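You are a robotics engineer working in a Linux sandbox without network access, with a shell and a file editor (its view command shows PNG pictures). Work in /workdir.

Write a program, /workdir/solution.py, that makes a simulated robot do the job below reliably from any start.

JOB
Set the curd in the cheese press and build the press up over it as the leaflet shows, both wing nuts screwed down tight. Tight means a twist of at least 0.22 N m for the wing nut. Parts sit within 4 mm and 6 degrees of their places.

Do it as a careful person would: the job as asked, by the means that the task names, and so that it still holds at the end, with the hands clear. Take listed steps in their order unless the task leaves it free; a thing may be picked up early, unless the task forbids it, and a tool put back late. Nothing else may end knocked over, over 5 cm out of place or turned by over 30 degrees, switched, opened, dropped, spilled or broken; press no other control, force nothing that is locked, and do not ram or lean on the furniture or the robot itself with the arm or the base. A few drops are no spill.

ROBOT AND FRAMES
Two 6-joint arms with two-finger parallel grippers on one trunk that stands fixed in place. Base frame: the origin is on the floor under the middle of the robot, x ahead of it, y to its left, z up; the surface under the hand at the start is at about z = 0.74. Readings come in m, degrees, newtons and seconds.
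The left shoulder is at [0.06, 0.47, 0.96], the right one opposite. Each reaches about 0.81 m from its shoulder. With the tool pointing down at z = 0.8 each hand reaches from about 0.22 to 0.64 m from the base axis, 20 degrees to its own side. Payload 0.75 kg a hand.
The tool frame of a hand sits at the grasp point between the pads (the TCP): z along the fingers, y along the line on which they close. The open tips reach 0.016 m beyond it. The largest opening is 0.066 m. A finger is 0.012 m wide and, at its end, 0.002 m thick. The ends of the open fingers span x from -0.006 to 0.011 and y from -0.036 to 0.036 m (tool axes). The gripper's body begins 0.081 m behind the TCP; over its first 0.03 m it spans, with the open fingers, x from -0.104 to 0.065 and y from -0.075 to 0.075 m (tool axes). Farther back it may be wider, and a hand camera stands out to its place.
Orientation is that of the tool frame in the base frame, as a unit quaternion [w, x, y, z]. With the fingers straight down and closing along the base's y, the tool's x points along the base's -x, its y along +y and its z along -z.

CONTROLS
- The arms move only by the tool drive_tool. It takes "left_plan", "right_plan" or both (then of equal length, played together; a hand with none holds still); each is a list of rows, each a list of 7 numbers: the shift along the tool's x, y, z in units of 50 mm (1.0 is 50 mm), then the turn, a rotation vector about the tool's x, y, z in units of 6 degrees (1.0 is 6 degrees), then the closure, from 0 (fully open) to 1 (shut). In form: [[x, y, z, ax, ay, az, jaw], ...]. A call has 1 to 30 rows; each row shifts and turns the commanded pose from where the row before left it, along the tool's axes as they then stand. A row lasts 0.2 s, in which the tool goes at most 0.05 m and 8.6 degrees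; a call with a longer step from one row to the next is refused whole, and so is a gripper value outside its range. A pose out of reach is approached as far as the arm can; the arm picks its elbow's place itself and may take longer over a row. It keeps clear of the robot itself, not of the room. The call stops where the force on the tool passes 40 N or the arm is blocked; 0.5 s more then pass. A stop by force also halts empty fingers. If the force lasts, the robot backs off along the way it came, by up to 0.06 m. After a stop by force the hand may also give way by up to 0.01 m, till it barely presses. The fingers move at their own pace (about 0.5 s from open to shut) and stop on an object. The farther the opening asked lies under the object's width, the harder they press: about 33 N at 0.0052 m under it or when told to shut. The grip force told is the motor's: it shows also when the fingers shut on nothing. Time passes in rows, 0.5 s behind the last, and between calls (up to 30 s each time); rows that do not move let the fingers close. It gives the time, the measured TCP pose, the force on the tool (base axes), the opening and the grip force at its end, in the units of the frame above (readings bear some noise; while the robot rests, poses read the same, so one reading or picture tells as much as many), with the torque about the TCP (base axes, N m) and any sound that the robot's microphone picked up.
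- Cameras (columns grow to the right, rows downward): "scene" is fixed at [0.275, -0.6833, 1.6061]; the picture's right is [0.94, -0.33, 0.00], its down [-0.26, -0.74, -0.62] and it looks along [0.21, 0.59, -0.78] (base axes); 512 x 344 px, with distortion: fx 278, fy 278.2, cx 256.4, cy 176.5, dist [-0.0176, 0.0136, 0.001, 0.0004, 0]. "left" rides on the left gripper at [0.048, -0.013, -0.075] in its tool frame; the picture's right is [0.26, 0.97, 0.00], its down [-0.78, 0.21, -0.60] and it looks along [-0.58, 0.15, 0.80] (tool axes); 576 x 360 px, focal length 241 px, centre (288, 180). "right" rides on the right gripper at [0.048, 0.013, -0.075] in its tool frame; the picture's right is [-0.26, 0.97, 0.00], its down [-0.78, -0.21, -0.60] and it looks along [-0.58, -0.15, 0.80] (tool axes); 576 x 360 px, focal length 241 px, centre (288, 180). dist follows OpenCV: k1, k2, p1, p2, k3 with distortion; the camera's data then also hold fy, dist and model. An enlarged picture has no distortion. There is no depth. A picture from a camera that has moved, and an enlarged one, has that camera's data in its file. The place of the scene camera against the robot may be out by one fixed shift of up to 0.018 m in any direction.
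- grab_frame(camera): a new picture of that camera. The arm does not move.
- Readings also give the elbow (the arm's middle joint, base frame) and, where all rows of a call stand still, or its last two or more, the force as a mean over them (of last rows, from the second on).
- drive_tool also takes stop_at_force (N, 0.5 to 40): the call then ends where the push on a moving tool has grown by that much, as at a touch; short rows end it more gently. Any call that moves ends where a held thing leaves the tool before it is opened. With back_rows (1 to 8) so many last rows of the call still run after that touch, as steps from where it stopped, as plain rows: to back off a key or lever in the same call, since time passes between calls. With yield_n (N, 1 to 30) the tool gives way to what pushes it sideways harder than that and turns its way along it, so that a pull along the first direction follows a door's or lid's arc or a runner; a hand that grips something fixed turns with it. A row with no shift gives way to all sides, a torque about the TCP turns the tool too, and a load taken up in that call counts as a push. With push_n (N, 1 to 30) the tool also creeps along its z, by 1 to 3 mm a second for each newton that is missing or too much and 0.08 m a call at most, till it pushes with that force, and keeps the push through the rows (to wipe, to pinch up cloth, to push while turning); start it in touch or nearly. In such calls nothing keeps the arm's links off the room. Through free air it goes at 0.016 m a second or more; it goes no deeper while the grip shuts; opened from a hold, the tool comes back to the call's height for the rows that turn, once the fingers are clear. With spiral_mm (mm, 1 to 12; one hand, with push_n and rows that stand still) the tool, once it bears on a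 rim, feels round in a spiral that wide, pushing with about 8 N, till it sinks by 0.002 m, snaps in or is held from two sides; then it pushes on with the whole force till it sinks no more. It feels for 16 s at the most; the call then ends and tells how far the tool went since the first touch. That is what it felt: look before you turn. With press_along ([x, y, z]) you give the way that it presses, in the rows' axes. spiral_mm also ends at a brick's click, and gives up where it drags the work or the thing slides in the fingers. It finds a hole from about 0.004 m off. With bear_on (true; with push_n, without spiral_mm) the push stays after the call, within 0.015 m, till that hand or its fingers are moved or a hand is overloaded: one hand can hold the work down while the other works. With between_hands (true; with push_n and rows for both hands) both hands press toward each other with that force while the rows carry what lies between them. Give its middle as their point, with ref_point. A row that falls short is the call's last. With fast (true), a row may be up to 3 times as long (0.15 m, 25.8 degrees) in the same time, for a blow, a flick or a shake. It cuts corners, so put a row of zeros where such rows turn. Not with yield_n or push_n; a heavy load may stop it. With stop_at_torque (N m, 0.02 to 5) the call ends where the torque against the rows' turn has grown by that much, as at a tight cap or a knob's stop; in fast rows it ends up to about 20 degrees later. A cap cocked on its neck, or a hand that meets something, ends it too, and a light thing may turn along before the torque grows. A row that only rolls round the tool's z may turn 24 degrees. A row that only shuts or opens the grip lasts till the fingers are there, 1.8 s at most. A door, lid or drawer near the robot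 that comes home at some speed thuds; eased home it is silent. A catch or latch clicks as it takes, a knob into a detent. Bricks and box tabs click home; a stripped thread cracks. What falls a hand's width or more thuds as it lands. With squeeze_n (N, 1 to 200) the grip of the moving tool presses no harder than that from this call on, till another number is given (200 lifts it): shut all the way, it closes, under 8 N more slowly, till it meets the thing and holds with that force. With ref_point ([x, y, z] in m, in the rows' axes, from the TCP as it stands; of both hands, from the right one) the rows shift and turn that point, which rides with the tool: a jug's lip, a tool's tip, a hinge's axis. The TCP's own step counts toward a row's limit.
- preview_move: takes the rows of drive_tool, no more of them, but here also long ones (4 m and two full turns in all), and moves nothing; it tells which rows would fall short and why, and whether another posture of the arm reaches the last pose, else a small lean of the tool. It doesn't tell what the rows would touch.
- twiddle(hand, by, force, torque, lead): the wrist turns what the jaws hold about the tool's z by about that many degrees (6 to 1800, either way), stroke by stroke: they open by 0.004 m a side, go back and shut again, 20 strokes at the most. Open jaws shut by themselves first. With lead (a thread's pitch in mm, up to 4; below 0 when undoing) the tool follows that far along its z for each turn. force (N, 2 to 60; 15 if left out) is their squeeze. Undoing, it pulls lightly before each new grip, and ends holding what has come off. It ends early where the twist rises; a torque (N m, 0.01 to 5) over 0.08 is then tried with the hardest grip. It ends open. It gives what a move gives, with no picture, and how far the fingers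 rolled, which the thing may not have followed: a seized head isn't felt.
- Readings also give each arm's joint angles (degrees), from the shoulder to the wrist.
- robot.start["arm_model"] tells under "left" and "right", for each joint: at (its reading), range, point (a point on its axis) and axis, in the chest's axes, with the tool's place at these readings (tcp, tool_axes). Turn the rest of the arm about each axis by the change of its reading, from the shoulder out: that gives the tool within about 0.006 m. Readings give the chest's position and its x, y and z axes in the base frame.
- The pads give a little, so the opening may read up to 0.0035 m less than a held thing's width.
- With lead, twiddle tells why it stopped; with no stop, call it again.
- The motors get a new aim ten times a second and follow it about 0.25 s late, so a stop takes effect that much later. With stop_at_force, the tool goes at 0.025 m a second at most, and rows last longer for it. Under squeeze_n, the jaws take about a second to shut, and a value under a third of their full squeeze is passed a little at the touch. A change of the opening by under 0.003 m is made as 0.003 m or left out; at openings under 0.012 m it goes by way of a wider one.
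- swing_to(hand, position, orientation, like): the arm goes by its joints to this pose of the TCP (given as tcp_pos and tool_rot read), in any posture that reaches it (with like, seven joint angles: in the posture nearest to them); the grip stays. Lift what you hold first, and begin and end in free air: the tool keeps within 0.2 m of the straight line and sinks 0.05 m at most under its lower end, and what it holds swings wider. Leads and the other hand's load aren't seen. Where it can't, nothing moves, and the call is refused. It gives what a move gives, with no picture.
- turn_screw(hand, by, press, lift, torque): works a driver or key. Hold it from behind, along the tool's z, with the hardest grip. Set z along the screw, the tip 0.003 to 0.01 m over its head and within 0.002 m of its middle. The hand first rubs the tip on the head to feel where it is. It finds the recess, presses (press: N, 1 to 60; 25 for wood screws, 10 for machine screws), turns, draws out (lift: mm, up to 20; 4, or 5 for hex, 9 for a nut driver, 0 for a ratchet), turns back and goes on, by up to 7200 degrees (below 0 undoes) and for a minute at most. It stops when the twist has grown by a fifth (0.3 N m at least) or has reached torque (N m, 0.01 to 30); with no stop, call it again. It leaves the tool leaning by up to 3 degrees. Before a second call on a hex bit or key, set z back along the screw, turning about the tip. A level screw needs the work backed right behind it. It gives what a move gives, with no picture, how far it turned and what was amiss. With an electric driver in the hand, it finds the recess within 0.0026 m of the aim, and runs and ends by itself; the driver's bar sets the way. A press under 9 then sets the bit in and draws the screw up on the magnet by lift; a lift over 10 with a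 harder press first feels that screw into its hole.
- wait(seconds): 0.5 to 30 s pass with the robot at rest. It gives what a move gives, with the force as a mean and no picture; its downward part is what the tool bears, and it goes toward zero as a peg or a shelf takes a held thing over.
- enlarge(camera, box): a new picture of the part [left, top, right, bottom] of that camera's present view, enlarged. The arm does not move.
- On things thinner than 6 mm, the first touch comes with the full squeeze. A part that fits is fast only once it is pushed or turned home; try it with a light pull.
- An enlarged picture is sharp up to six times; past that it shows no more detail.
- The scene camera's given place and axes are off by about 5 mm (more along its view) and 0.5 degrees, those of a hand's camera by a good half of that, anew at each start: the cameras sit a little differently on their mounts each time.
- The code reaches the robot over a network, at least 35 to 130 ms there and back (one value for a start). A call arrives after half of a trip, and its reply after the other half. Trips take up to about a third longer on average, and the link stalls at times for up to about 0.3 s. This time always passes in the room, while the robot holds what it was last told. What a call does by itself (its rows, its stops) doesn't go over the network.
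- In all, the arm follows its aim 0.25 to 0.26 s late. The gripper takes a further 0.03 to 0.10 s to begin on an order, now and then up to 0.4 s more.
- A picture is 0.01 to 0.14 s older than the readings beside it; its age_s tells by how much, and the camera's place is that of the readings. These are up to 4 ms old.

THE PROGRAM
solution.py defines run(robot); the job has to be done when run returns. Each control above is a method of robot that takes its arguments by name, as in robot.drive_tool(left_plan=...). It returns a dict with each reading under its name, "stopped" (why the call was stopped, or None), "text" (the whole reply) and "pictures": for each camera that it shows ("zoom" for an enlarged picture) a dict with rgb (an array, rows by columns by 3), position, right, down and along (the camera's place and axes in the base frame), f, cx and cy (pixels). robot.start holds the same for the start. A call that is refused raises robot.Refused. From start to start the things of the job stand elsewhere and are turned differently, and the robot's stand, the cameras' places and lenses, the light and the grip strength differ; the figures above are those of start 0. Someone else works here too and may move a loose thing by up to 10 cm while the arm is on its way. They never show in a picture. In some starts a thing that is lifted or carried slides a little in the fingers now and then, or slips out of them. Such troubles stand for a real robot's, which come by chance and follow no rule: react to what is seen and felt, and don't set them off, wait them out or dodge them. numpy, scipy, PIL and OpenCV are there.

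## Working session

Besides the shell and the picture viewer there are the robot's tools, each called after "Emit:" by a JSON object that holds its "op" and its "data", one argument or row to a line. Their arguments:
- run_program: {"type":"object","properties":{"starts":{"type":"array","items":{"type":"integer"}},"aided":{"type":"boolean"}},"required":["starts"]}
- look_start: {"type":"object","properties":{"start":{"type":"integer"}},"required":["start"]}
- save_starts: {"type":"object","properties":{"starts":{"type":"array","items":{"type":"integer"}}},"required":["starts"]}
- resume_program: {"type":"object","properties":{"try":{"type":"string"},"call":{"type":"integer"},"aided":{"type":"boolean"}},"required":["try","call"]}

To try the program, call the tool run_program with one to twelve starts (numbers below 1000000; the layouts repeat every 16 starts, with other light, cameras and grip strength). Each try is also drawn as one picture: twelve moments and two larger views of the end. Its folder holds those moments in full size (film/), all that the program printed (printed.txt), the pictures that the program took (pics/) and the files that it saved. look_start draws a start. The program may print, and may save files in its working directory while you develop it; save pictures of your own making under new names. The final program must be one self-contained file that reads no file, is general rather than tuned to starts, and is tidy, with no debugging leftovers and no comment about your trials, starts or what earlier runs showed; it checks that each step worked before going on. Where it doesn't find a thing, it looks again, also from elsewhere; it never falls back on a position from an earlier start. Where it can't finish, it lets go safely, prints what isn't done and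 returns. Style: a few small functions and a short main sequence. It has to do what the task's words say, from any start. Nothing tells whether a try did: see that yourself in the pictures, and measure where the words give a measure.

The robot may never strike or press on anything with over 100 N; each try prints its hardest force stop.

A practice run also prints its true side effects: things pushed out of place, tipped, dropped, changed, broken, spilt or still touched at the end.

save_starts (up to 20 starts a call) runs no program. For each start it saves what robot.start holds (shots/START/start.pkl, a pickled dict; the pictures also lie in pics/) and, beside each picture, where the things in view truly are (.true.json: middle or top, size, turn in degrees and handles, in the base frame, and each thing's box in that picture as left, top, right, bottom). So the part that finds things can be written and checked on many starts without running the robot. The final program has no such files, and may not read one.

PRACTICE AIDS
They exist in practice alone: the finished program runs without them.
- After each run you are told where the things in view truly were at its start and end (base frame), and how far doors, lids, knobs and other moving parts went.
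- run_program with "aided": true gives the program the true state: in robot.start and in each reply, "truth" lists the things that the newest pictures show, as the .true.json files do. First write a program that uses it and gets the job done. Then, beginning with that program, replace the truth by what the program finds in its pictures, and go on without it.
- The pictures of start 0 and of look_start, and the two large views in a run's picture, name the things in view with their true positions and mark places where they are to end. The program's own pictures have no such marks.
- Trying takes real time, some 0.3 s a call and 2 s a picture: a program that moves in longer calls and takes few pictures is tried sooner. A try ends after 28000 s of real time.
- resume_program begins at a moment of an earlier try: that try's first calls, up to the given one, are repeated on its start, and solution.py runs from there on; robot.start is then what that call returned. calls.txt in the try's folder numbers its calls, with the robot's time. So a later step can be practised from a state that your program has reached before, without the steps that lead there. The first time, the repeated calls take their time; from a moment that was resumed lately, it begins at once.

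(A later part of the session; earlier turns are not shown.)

```bash
cd /workdir; ls; ls -la src tools; wc -l src/*
```

```text
pics
runs
shots
solution.py
src
src_old24
src_old26
start0
tools
src:
total 100
drwxr-xr-x  2 agent agent  4096 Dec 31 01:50 .
drwxr-xr-x 10 agent agent  4096 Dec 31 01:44 ..
-rw-r--r--  1 agent agent  6743 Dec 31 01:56 a_geom.py
-rw-r--r--  1 agent agent  8184 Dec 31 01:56 b_view.py
-rw-r--r--  1 agent agent  4770 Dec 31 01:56 c_parts.py
-rw-r--r--  1 agent agent  5011 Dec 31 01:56 c_scan.py
-rw-r--r--  1 agent agent  2031 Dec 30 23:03 d_kin.py
-rw-r--r--  1 agent agent  6524 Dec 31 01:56 e_arm.py
-rw-r--r--  1 agent agent  2813 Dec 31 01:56 f_cal.py
-rw-r--r--  1 agent agent 10154 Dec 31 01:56 g_plan.py
-rw-r--r--  1 agent agent  8497 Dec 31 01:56 h_move.py
-rw-r--r--  1 agent agent  6848 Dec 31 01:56 h_survey.py
-rw-r--r--  1 agent agent  6981 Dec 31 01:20 i_fit.py
-rw-r--r--  1 agent agent  3212 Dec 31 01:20 j_nuts.py

tools:
total 236
drwxr-xr-x  2 agent agent 4096 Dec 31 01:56 .
drwxr-xr-x 10 agent agent 4096 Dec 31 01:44 ..
-rw-r--r--  1 agent agent  879 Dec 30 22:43 aid.py
-rw-r--r--  1 agent agent  464 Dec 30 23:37 build.py
-rw-r--r--  1 agent agent 3010 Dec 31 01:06 dbg.py
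-rw-r--r--  1 agent agent 1056 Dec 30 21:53 dev.py
-rw-r--r--  1 agent agent  906 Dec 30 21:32 e1.py
-rw-r--r--  1 agent agent  583 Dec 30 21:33 e2.py
-rw-r--r--  1 agent agent 1068 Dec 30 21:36 e3.py
-rw-r--r--  1 agent agent 1667 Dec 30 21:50 e4.py
-rw-r--r--  1 agent agent  436 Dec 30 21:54 e5.py
-rw-r--r--  1 agent agent  298 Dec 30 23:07 ed.py
-rw-r--r--  1 agent agent 1230 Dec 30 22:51 fake.py
-rw-r--r--  1 agent agent 1111 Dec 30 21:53 g1.py
-rw-r--r--  1 agent agent  920 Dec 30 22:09 g10.py
-rw-r--r--  1 agent agent  818 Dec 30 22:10 g11.py
-rw-r--r--  1 agent agent 1305 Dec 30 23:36 g12.py
-rw-r--r--  1 agent agent 1722 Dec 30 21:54 g2.py
-rw-r--r--  1 agent agent 1414 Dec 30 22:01 g3.py
-rw-r--r--  1 agent agent 2876 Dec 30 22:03 g4.py
-rw-r--r--  1 agent agent 1315 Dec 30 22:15 g5.py
-rw-r--r--  1 agent agent 3061 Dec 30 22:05 g6.py
-rw-r--r--  1 agent agent  399 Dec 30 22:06 g7.py
-rw-r--r--  1 agent agent 2410 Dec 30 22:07 g8.py
-rw-r--r--  1 agent agent 1434 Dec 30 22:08 g9.py
-rw-r--r--  1 agent agent 1726 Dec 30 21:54 gfit.py
-rw-r--r--  1 agent agent 1365 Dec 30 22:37 lay.py
-rwxr-xr-x  1 agent agent  439 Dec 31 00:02 lg.sh
-rw-r--r--  1 agent agent 3322 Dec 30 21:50 lib0.py
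-rw-r--r--  1 agent agent  807 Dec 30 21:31 mont.py
-rw-r--r--  1 agent agent  531 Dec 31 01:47 s1.py
-rw-r--r--  1 agent agent 1280 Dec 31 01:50 s2.py
-rw-r--r--  1 agent agent  867 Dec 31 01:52 s3.py
-rw-r--r--  1 agent agent 1002 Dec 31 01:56 s4.py
-rw-r--r--  1 agent agent  384 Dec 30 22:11 t1.py
-rw-r--r--  1 agent agent 1185 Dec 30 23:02 t10.py
-rw-r--r--  1 agent agent  545 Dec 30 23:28 t11.py
-rw-r--r--  1 agent agent  630 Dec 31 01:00 t12.py
-rw-r--r--  1 agent agent  265 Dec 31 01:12 t13.py
-rw-r--r--  1 agent agent 1010 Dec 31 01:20 t14.py
-rw-r--r--  1 agent agent 1023 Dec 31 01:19 t15.py
-rw-r--r--  1 agent agent  455 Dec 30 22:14 t2.py
-rw-r--r--  1 agent agent 1628 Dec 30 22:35 t3.py
-rw-r--r--  1 agent agent  832 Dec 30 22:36 t4.py
-rw-r--r--  1 agent agent 1375 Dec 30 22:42 t5.py
-rw-r--r--  1 agent agent 1229 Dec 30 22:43 t6.py
-rw-r--r--  1 agent agent 1481 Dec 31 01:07 t7.py
-rw-r--r--  1 agent agent 1129 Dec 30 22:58 t8.py
-rw-r--r--  1 agent agent 3089 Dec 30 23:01 t9.py
-rw-r--r--  1 agent agent 1786 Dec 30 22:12 x1.py
-rw-r--r--  1 agent agent  758 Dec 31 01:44 x10.py
-rw-r--r--  1 agent agent 3222 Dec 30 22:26 x2.py
-rw-r--r--  1 agent agent 3442 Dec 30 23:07 x3.py
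-rw-r--r--  1 agent agent 1471 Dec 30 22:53 x4.py
-rw-r--r--  1 agent agent 1135 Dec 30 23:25 x5.py
-rw-r--r--  1 agent agent  943 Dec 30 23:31 x6.py
-rw-r--r--  1 agent agent 4048 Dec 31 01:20 x7.py
-rw-r--r--  1 agent agent 1796 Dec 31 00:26 x8.py
-rw-r--r--  1 agent agent  930 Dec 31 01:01 x9.py
  178 src/a_geom.py
  147 src/b_view.py
  101 src/c_parts.py
   79 src/c_scan.py
   38 src/d_kin.py
  127 src/e_arm.py
   50 src/f_cal.py
  173 src/g_plan.py
  184 src/h_move.py
  132 src/h_survey.py
  130 src/i_fit.py
   73 src/j_nuts.py
 1412 total
```

```bash
cd /workdir; cat src/a_geom.py src/b_view.py src/c_parts.py src/c_scan.py
```

```text
import collections
import copy
import functools
import itertools
import math

import cv2
import numpy as np
from scipy import ndimage, optimize, spatial
from scipy.sparse import csgraph
from scipy.spatial.transform import Rotation

MM = 0.001
TABLE = 0.74
X, Y, Z = np.eye(3)
CHANCE = np.random.default_rng(0)


class Trouble(Exception):
    """A step did not work."""


# ---------------------------------------------------------------- poses (4 x 4 matrices)

def shift(x=0.0, y=0.0, z=0.0):
    pose = np.eye(4)
    pose[:3, 3] = x, y, z
    return pose


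def turn(axis, degrees):
    pose = np.eye(4)
    pose[:3, :3] = cv2.Rodrigues(np.asarray(axis, float) * math.radians(degrees))[0]
    return pose


def place_of(pose):
    return pose[:3, 3]


def apply(pose, points):
    return np.asarray(points) @ pose[:3, :3].T + pose[:3, 3]


def inverse(pose):
    result = np.eye(4)
    result[:3, :3] = pose[:3, :3].T
    result[:3, 3] = -pose[:3, :3].T @ pose[:3, 3]
    return result


def nudged(pose, step):
    """The pose shifted by step[:3] (m) and turned about its own origin by step[3:] (degrees), in base axes."""
    result = turn(step[3:], 1) @ pose
    result[:3, 3] = pose[:3, 3] + step[:3]
    return result


def step_between(start, end):
    """The step that nudges start to end."""
    spin = Rotation.from_matrix(end[:3, :3] @ start[:3, :3].T).as_rotvec(degrees=True)
    return np.concatenate([end[:3, 3] - start[:3, 3], spin])


def heading(pose):
    return math.degrees(math.atan2(pose[1, 0], pose[0, 0]))


def tilt(pose):
    """The angle between the pose's z axis and the upright."""
    return math.degrees(math.acos(np.clip(pose[2, 2], -1, 1)))


def best(scored, count=1):
    """The first few of the tuples, ordered by the score that each begins with."""
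    return sorted(scored, key=lambda entry: -entry[0])[:count]


def length(vector):
    return np.linalg.norm(vector, axis=-1)


def unit(vector):
    return vector / (length(vector)[..., None] + 1e-12)


# ---------------------------------------------------------------- solids, given in mm

class Tube:
    """An upright cylinder, with a bore or without."""

    def __init__(self, radius, bottom, top, bore=0.0, at=(0, 0), rims=(0, 1)):
        self.radius, self.bore, self.heights = radius * MM, bore * MM, np.array([bottom, top]) * MM
        self.at, self.rims = np.array([*at, 0]) * MM, rims
        self.corners = self.at + np.c_[[[-self.radius] * 2, [self.radius] * 2], self.heights]

    def edges(self, eye, spacing):
        """Points on the rims and on the outline seen from the eye, and the edge's direction at each."""
        for radius in filter(None, (self.radius, self.bore)):
            angles = np.linspace(0, 2 * np.pi, int(np.clip(6.3 * radius / spacing, 16, 72)), endpoint=False)
            outward = np.c_[np.cos(angles), np.sin(angles), 0 * angles]
            for rim in self.rims:
                yield self.at + radius * outward + self.heights[rim] * Z, outward[:, [1, 0, 2]] * [-1, 1, 0]
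        x, y, _ = eye - self.at
        if math.hypot(x, y) > 1.05 * self.radius:
            for side in (-1, 1):
                angle = math.atan2(y, x) + side * math.acos(self.radius / math.hypot(x, y))
                foot = self.at + self.radius * np.array([math.cos(angle), math.sin(angle), 0])
                yield segment(foot + self.heights[0] * Z, foot + self.heights[1] * Z, spacing)

    def hides(self, points, eye, margin):
        """Which points' lines of sight pass through the tube, grown by the margin."""
        start, ray = points - self.at, eye - points + 1e-9
        cuts = (self.heights + [-margin, margin] - start[:, 2:]) / ray[:, 2:]
        enter, leave = np.maximum(cuts.min(1), 0), np.minimum(cuts.max(1), 1)
        a, b, c = (ray[:, :2] ** 2).sum(1), (start * ray)[:, :2].sum(1), (start[:, :2] ** 2).sum(1)
        nearest, *ends = (a * t * t + 2 * b * t + c for t in (np.clip(-b / a, enter, leave), enter, leave))
        in_wall = np.maximum(*ends) > (self.bore - margin) ** 2 if self.bore else True
        return (enter < leave) & (nearest < (self.radius + margin) ** 2) & in_wall

    def distance(self, points):
        out = length(points[..., :2] - self.at[:2])
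        across = np.maximum(out - self.radius, self.bore - out if self.bore else -1)
        along = np.maximum(self.heights[0] - points[..., 2], points[..., 2] - self.heights[1])
        return np.where((across > 0) & (along > 0), np.hypot(across, along), np.maximum(across, along))


class Block:
    """A convex solid between two polygons of as many corners."""

    def __init__(self, first, second):
        first, second = np.array(first) * MM, np.array(second) * MM
        self.corners = np.r_[first, second]
        self.lines = [*zip(first, np.roll(first, 1, 0)), *zip(second, np.roll(second, 1, 0)), *zip(first, second)]
        self.faces = np.unique(spatial.ConvexHull(self.corners).equations.round(6), axis=0)

    def edges(self, eye, spacing):
        return (segment(a, b, spacing) for a, b in self.lines)

    def hides(self, points, eye, margin):
        outside = points @ self.faces[:, :3].T + self.faces[:, 3] - margin
        rate = (eye - points) @ self.faces[:, :3].T + 1e-12
        enter, leave = np.where(rate < 0, -outside / rate, 0).max(1), np.where(rate > 0, -outside / rate, 1).min(1)
        return np.maximum(enter, 0) < np.minimum(leave, 1)

    def distance(self, points):
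        return (points @ self.faces[:, :3].T + self.faces[:, 3]).max(-1)


def box(xs, ys, zs):
    ring = [(xs[0], ys[0]), (xs[1], ys[0]), (xs[1], ys[1]), (xs[0], ys[1])]
    return Block(*([(x, y, z) for x, y in ring] for z in zs))


def bounds(solids):
    corners = np.concatenate([solid.corners for solid in solids])
    return corners.min(0), corners.max(0)


def segment(a, b, spacing):
    count = min(int(length(b - a) / spacing + 0.5), 24)
    return a + (b - a) * (np.arange(count)[:, None] + 0.5) / max(count, 1), np.tile(unit(b - a), (count, 1))


def hidden(solids, pose, points, eye, margin):
    points, eye = apply(inverse(pose), points), apply(inverse(pose), eye)
    return np.any([solid.hides(points, eye, margin) for solid in solids], axis=0)


def screened(things, points, eyes, margin):
    """Which points are hidden by the things, from one eye or from one for each point."""
    covered, rays = np.zeros(len(points), bool), unit(points - eyes)
    for thing in things:
        low, high = bounds(thing.solids)
        near = length(np.cross(apply(thing.pose, (low + high) / 2) - points, rays)) < length(high - low) / 2 + margin
        if near.any():
            covered[near] |= hidden(thing.solids, thing.pose, points[near], np.broadcast_to(eyes, points.shape)[near], margin)
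    return covered


# ---------------------------------------------------------------- fitting solids to pictures

class View:
    """A picture, the pose of its camera, and the things that may stand in front of what is looked for."""

    def __init__(self, picture, camera, screens=()):
        self.camera, self.screens = camera, list(screens)
        self.focal, self.centre = picture["f"], np.array([picture["cx"], picture["cy"]]) - 0.5
        self.colours = cv2.GaussianBlur(picture["rgb"].astype(np.float32), (0, 0), 0.7)
        self.size = np.array(self.colours.shape[1::-1])
        gx, gy = (cv2.Sobel(self.colours, -1, *order, scale=1 / 8) for order in ((1, 0), (0, 1)))
        xx, xy, yy = ((a * b).sum(2) for a, b in ((gx, gx), (gx, gy), (gy, gy)))
        faint = (1.5 + 0.03 * cv2.blur(self.colours.sum(2) / 3, (5, 5))) ** 2
        self.grain = np.dstack([xx - yy, 2 * xy]) / (xx + yy + faint)[..., None]

    @property
    def eye(self):
        return place_of(self.camera)

    def of(self, thing):
        """The same view, with this thing no longer a screen."""
        view = copy.copy(self)
        view.screens = [screen for screen in self.screens if screen is not thing]
        return view

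    def project(self, points):
        local = apply(inverse(self.camera), points)
        return self.centre + self.focal * local[..., :2] / np.maximum(local[..., 2:], 1e-3)

    def ray(self, pixels):
        flat = (np.asarray(pixels, float) - self.centre) / self.focal
        return unit(np.concatenate([flat, np.ones_like(flat[..., :1])], -1) @ self.camera[:3, :3].T)

    def shows(self, points, border=2):
        pixels = self.project(points)
        seen = ((pixels >= border) & (pixels < self.size - border)).all(-1)
        seen[seen] = ~screened(self.screens, points[seen], self.eye, 2 * MM)
        return seen

    def outline(self, solids, pose, spacing=4):
        """The solids' visible edge points, their pixels and the edges' normals in the picture."""
        eye = apply(inverse(pose), self.eye)
        edges = [edge for solid in solids for edge in solid.edges(eye, spacing * length(eye) / self.focal)]
        points, ways = (np.concatenate(part) for part in zip(*edges))
        points, ways = apply(pose, points), ways @ pose[:3, :3].T
        seen = self.shows(points)
        seen[seen] = ~hidden(solids, pose, points[seen], self.eye, -0.1 * MM)
        points, ways, pixels = points[seen], ways[seen], self.project(points[seen])
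        return points, pixels, unit(self.project(points + 1e-4 * ways) - pixels)[:, ::-1] * [1, -1]

    def find_edges(self, pixels, normals, reach):
        """How far along its normal the likeliest edge lies from each pixel, and how clear it is (0 to 1)."""
        steps = np.arange(-reach - 1, reach + 1.1, 0.5)
        line = pixels[:, None] + steps[:, None] * normals[:, None]
        profile = sum(sample(self.colours, line + side * normals[:, None, ::-1] * [1, -1]) for side in (-1, 0, 1)) / 3
        slope = length(profile[:, 2:] - profile[:, :-2])
        clear = slope / (slope + 2.5 + 0.04 * profile[:, 1:-1].mean(2))
        before, here, after = slope[:, :-2], slope[:, 1:-1], slope[:, 2:]
        merit = clear[:, 1:-1] ** 2 * np.exp(-(steps[2:-2] / reach) ** 2) * ((here >= before) & (here > after))
        best = np.arange(len(pixels)), merit.argmax(1)
        finer = 0.25 * (before - after)[best] / np.minimum((before - 2 * here + after)[best], -1e-6)
        return steps[2:-2][best[1]] + np.clip(finer, -0.25, 0.25), clear[:, 1:-1][best] * (merit[best] > 0)

    def slopes(self, points, normals, pivot):
        """Pixels moved along the normals for each part of a step about the pivot."""
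        local = apply(inverse(self.camera), points)
        push = np.c_[normals, -(normals * local[:, :2]).sum(1) / local[:, 2]] * self.focal / local[:, 2:]
        push = push @ self.camera[:3, :3].T
        return np.c_[push, np.radians(np.cross(points - pivot, push))]

    def agreement(self, pixels, normals, blur=0.0):
        """How well the picture's edges run as the given ones do: near 0 by chance, 1 at best."""
        grain = cv2.GaussianBlur(self.grain, (0, 0), blur) if blur else self.grain
        x, y = normals[..., 0], normals[..., 1]
        return (sample(grain, pixels) * np.stack([x * x - y * y, 2 * x * y], -1)).sum(-1)


def enlarged(robot, name, camera, focal, frame, points):
    """The named camera's view, enlarged round the points."""
    local = apply(inverse(camera), points)
    pixels = frame / 2 + focal * local[:, :2] / np.maximum(local[:, 2:], 0.02)
    low, high = np.clip([pixels.min(0), pixels.max(0)], 0, frame)
    size = frame * np.clip(((high - low) / frame).max(), 1 / 6, 0.95)
    corner = np.clip((low + high - size) / 2, 0, frame - size)
    return View(robot.enlarge(camera=name, box=[int(v) for v in (*corner, *corner + size)])["pictures"]["zoom"], camera)


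def sample(image, pixels):
    """The image's values at an array of pixels, which need not be whole."""
    flat = np.asarray(pixels, np.float32).reshape(-1, 2)
    padded = np.resize(flat, (len(flat) // 1024 + 1, 1024, 2))
    values = cv2.remap(image, padded, None, cv2.INTER_LINEAR, borderMode=cv2.BORDER_REPLICATE)
    return values.reshape(-1, *image.shape[2:])[:len(flat)].reshape(*np.shape(pixels)[:-1], *image.shape[2:])


def spread_of(across, up, lean, spin):
    """A spread of poses (its columns are independent, likely steps), from millimetres and degrees."""
    return np.diag([across * MM, across * MM, up * MM, lean, lean, spin])


def refine(solids, pose, views, spread, prior=None, reaches=(6, 4, 3, 2, 2, 1.5)):
    """The pose that lays the solids' edges on those of the views, within about the spread of the prior.
    Also gives what the views alone know about it (an inverse covariance)."""
    prior, stiffness = pose if prior is None else prior, np.linalg.inv(spread @ spread.T)
    knowledge = np.zeros((6, 6))
    for reach in reaches:
        rows = []
        for view in views:
            points, pixels, normals = view.outline(solids, pose)
            if len(points):
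                noise = math.hypot(0.4, 0.15 * MM * view.focal / length(place_of(pose) - view.eye))
                rows.append(np.c_[view.slopes(points, normals, place_of(pose)),
                                  *view.find_edges(pixels, normals, reach), np.full(len(points), 3 * noise)])
        if not rows:
            break
        slopes, (gaps, clear, noise) = np.concatenate(rows)[:, :6], np.concatenate(rows)[:, 6:].T
        step, pull = np.zeros(6), stiffness @ step_between(pose, prior)
        for _ in range(4):
            weights = clear ** 2 / (1 + ((gaps - slopes @ step) / (0.4 * reach)) ** 2) ** 2 / noise ** 2
            knowledge = slopes.T * weights @ slopes
            step = np.linalg.solve(knowledge + stiffness, slopes.T * weights @ gaps + pull)
        pose = nudged(pose, step)
    return pose, knowledge


def match(solids, pose, views):
    """How well the solids at this pose agree with the views (0 to 1)."""
    scores = np.concatenate([view.agreement(*view.outline(solids, pose)[1:]) for view in views])
    return scores.sum() / (len(scores) + 12)


def slide(solids, pose, view, radius, count=1):
    """The poses, at the same distance and up to radius pixels off, at which the solids best suit the view."""
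    _, pixels, normals = view.outline(solids, pose)
    keep = np.linspace(0, len(pixels) - 1, min(len(pixels), 250)).astype(int)
    stride = max(1.0, radius / 24)
    grid = np.arange(-radius, radius + 0.1, stride)
    offsets = np.stack(np.meshgrid(grid, grid), -1)
    scores = view.agreement(pixels[keep] + offsets[:, :, None], normals[keep], 0.7 * stride).sum(-1) / (len(keep) + 3)
    peaks = np.argwhere(scores == ndimage.maximum_filter(scores, 5))
    peaks = peaks[np.argsort(-scores[tuple(peaks.T)])[:count]]
    ray = place_of(pose) - view.eye
    middle = pixels.mean(0) if len(pixels) else view.centre
    swings = [np.degrees(np.cross(view.ray(middle), view.ray(middle + offsets[tuple(peak)]))) for peak in peaks]
    return [(scores[tuple(peak)], shift(*np.cross(np.radians(swing), ray)) @ pose) for peak, swing in zip(peaks, swings)]


# ---------------------------------------------------------------- the parts and the hand (mm; a part's origin is at its foot)

ROD_X, ROD_TOP, PLATE_TOP = 95.7, 233.5, 25
PLATE = [box((-130, 130), (-85, 85), (3, PLATE_TOP)),
         *(Tube(7, PLATE_TOP, PLATE_TOP + 7, at=(x, 0), rims=(1,)) for x in (-ROD_X, ROD_X)),
         *(Tube(4, PLATE_TOP, PLATE_TOP + 6.5, at=at) for at in itertools.product((-53.4, 53.4), repeat=2))]
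RODS = [[Tube(3.75, PLATE_TOP + 7, ROD_TOP - 23.5, at=(x, 0), rims=(1,)), Tube(4, ROD_TOP - 23.5, ROD_TOP - 1, at=(x, 0), rims=(1,)),
         Tube(3.2, ROD_TOP - 1, ROD_TOP, at=(x, 0), rims=(1,))] for x in (-ROD_X, ROD_X)]
BASE = PLATE + RODS[0] + RODS[1]
WING = [(7.6, 1.4), (13.1, 3.1), (20.5, 11.8), (20.4, 19.3), (14.1, 20.3), (7.6, 11)]
SHAPES = {
    "base": BASE,
    "board": [box((-110, 110), (-50, 50), (0, 8)), *(Tube(3.5, 8, 22, at=(x, 20), rims=(1,)) for x in (-80, -30)),
              *(box((x - 8, x + 8), (17, 33), (8, 16)) for x in (20, 75))],
    "leaflet": [Block(*([(x, -96, 0), (x, 96, 0), (x, 0, 265)] for x in (-210, 210)))],
    "dish": [Tube(70, 0, 24, 66.3), Tube(52, 3, 8, 49.5, rims=(1,)), Tube(67, 0.5, 4, rims=())],
    "hoop": [Tube(49, 0, 75, 45.2), Tube(45, 1, 47, rims=(1,))],
    "follower": [Tube(44.5, 0, 12), Tube(10, 12, 30), Tube(8, 30, 32, rims=(1,))],
    "block": [Tube(21.6, 0, 45, 10.3)],
    "bar": [box((-118, 118), (-17, 17), (0, 18)), *(Tube(4.8, 18, 18.05, at=(x, 0), rims=(1,)) for x in (-ROD_X, ROD_X))],
    "spring": [Tube(8.8, 2, 38, 5.5)],
    "washer": [Tube(13, 0, 3, 4.3)],
    "nut": [Tube(8.3, 0, 11, 4.2), *(Block(*([(x, side * y, z) for y, z in WING] for x in (-1.5, 1.5))) for side in (-1, 1))]}
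PALM = [box((-25, 25), (-75, 75), (-100, -81)), box((-104, -30), (-23, 23), (-138, -95)), box((30, 68), (-28, 28), (-95, -65)),
        Tube(42, -200, -100)]


class Thing:
    """A part, or something that is only in the way."""

    def __init__(self, kind, pose, solids=None):
        self.kind, self.pose, self.solids = kind, pose, solids or SHAPES[kind]
        self.fitted = self.lost = False


def lost(thing, how="is not where it was"):
    thing.lost = True
    return Trouble(f"the {thing.kind} {how}")


@functools.cache
def edge_points(kind):
    return np.concatenate([points for solid in SHAPES[kind] for points, _ in solid.edges(X, 3 * MM)])


@functools.cache
def outer_points(kind):
    """Points on a part's edges, about a centimetre apart."""
    return edge_points(kind)[np.unique((edge_points(kind) / (10 * MM)).round(), axis=0, return_index=True)[1]]


def points_on(thing):
    points = outer_points(thing.kind)
    return apply(thing.pose, points[np.linspace(0, len(points) - 1, min(len(points), 30)).astype(int)])


def corners_of(thing, margin=0.0):
    low, high = bounds(thing.solids)
    return apply(thing.pose, list(itertools.product(*zip(low - margin, high + margin))))


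def without(things, thing):
    return [other for other in things if other is not thing]


def fingers(opening):
    """The fingers' tapered ends, in the tool frame."""
    tip = [(-1.3, 0, 16), (8.7, 0, 16), (8.7, 1.5, 16), (-1.3, 1.5, 16)]
    root = [(-21.5, 5.4, -45), (20.5, 6.3, -45), (21.1, 27.9, -45), (-21.5, 27.9, -45)]
    return [Block(*([(x, side * (opening / MM / 2 + y), z) for x, y, z in ring] for ring in (tip, root))) for side in (-1, 1)]


def knuckles(opening):
    """The fingers' thick rear parts."""
    return [box((-25, 32), sorted(side * (opening / MM / 2 + y) for y in (6, 27)), (-70, -44)) for side in (-1, 1)]


def camera_mount(side):
    """The hand camera's pose in the tool frame as it is built, before it is measured."""
    sign = 1 if side == "left" else -1
    return shift(0.0484, -0.0129 * sign, -0.074) @ turn(Z, 90 - 14.84 * sign) @ turn(X, -36.64)


@functools.cache
def hand_balls(side):
    """Balls that fill the shut hand: middle in the tool frame, radius, and their share of the opening along y."""
    body = [(50, -13 if side == "left" else 13, -79, 20), (-6, 0, -125, 40), (0, 0, -165, 40), (-45, 0, -122, 25),
            *((x, y, z, 15) for x in (-70, -91) for y in (-10, 10) for z in (-109, -127)),
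            *((x, y, -95, 15) for x in (-13, 13) for y in range(-63, 64, 18))]
    finger = [(x, 16, z, 12.5) for x in (-14, 3, 21) for z in (-52, -69)]
    for back in (0.8, 6, 12, 20, 30, 42, 55):
        radius = 0.75 + 0.17 * back
        edges = -1.3 - 0.33 * back + 0.7 * radius, 8.7 + 0.2 * back - 0.7 * radius
        finger += [(x, 0.1 * back + radius, 16 - back, radius) for x in edges]
    return np.array([(*np.array(ball) * MM, 0) for ball in body]
                    + [(*np.array(ball) * [1, sign, 1, 1] * MM, sign / 2) for ball in finger for sign in (-1, 1)])


FRAME, FOCAL = np.array([576, 360]), 241.3


# ---------------------------------------------------------------- searching the table

class Mosaic:
    """The edges that some views show, laid on level planes over the table."""

    def __init__(self, views, area, pitch):
        self.views, self.pitch, self.layers, self.low = views, pitch, {}, np.min(area, 0)[:2]
        self.size = (np.ptp(area, axis=0)[:2] / pitch).astype(int)
        self.fields = [self.levelled(view) for view in views]

    def levelled(self, view):
        """The view's edges as they would run on a level plane, and where its screens leave the table in sight."""
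        pixels = np.stack(np.meshgrid(*map(np.arange, view.size)), -1)
        grain = view.grain @ [1, 1j]
        normals = np.stack([np.sqrt(grain).real, np.sqrt(grain).imag], -1)
        normals = np.dstack([normals, -(normals * (pixels - view.centre)).sum(-1) / view.focal]) @ view.camera[:2, :3].T
        grain = abs(grain) * (unit(normals) @ [1, 1j]) ** 2
        rays = view.ray(pixels[3::6, 3::6])
        spots = view.eye + rays * (TABLE + 0.03 - view.eye[2]) / np.minimum(rays[..., 2:], -0.1)
        seen = cv2.resize(view.shows(spots, 0).astype(np.float32), view.size)
        blur = 0.6 * self.pitch * view.focal / np.median(length(spots - view.eye))
        return cv2.GaussianBlur((np.dstack([grain.real, grain.imag, 1 + 0 * seen]) * seen[..., None]).astype(np.float32), (0, 0), blur)

    def layer(self, level):
        """The edges on the plane that lies so many pitches above the table: row after row, twice over."""
        if level not in self.layers:
            plane = np.c_[np.eye(4, 2) * self.pitch, [*self.low, TABLE + level * self.pitch, 1]]
            total = np.zeros((*self.size[::-1], 3), np.float32)
            for view, field in zip(self.views, self.fields):
                lens = np.c_[np.eye(3, 2) * view.focal, [*view.centre, 1]]
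                total += cv2.warpPerspective(field, lens @ inverse(view.camera)[:3] @ plane, self.size,
                                             flags=cv2.WARP_INVERSE_MAP + cv2.INTER_LINEAR)
            self.layers[level] = np.tile((total[..., :2] / (total[..., 2:] + 0.3)).reshape(-1, 2).T, 2).copy()
        return self.layers[level]

    def scores(self, solids, stance):
        """How well the solids' level edges, as seen from above, suit each spot of the table."""
        eye, (low, high) = apply(inverse(stance), 9 * Z), bounds(solids)
        edges = [edge for solid in solids for edge in solid.edges(eye, max(2 * MM, length(high - low) / 25))]
        points, ways = (np.concatenate(part) for part in zip(*edges))
        points, ways = apply(stance, points), ways @ stance[:3, :3].T
        weights = sum(1.0 - hidden(solids, stance, points, Z + 0.4 * side, -0.1 * MM) for side in (X, -X, Y, -Y))
        keep = (weights > 1) & (abs(ways[:, 2]) < 0.7)
        cells, grains = (points[keep] / self.pitch).round().astype(int), -weights[keep] * (unit(ways[keep, :2]) @ [1, 1j]) ** 2
        lengthwise = (grains * np.conj(grains.sum() + 1e-3)).real > 0
        return np.sqrt(math.prod(self.agreement(cells[group], grains[group]) for group in (lengthwise, ~lengthwise) if group.any()))

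    def agreement(self, cells, grains):
        total = np.zeros(self.size.prod(), np.float32)
        for (x, y, level), grain in zip(cells, grains / abs(grains).sum()):
            start = (y * self.size[0] + x) % len(total)
            for edges, share in zip(self.layer(level), (grain.real, grain.imag)):
                cv2.scaleAdd(edges[start:start + len(total)], share, total, total)
        return np.maximum(total, 0).reshape(self.size[::-1])

    def candidates(self, solids, stances, count):
        """The likeliest poses of the solids on the table, each in one of the stances."""
        top, choice = np.zeros(self.size[::-1], np.float32), np.zeros(self.size[::-1], int)
        for index, stance in enumerate(stances):
            scores = self.scores(solids, stance)
            choice[scores > top], top = index, np.maximum(scores, top)
        peaks = np.argwhere((top == ndimage.maximum_filter(top, 7)) & (top > 0))
        return best([(top[y, x], shift(*self.low + self.pitch * np.array([x, y]), TABLE) @ stances[choice[y, x]]) for y, x in peaks], count)


def lying(kind, yaw, pitch=0, roll=0):
    """A part's pose on its side, with its middle over the origin."""
    pose = turn(Z, yaw) @ turn(Y, 90 - pitch) @ turn(Z, roll) @ shift(*-np.mean(bounds(SHAPES[kind]), axis=0))
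    return shift(0, 0, -apply(pose, edge_points(kind))[:, 2].min()) @ pose


def stances(kind):
    """The ways in which a thing may rest."""
    yaws = {"base": range(0, 180, 3), "leaflet": range(0, 180, 3), "board": range(0, 360, 3), "bar": range(0, 180, 2),
            "nut": range(0, 180, 15)}.get(kind, [0])
    leans = {"block": [(0, 0)], "spring": [(0, 0), (25, 0)], "nut": [(0, -20), (0, 0), (0, 20)]}.get(kind, [])
    return [turn(Z, yaw) for yaw in yaws] + [lying(kind, yaw, *lean) for yaw in range(0, 360, 12) for lean in leans]
```

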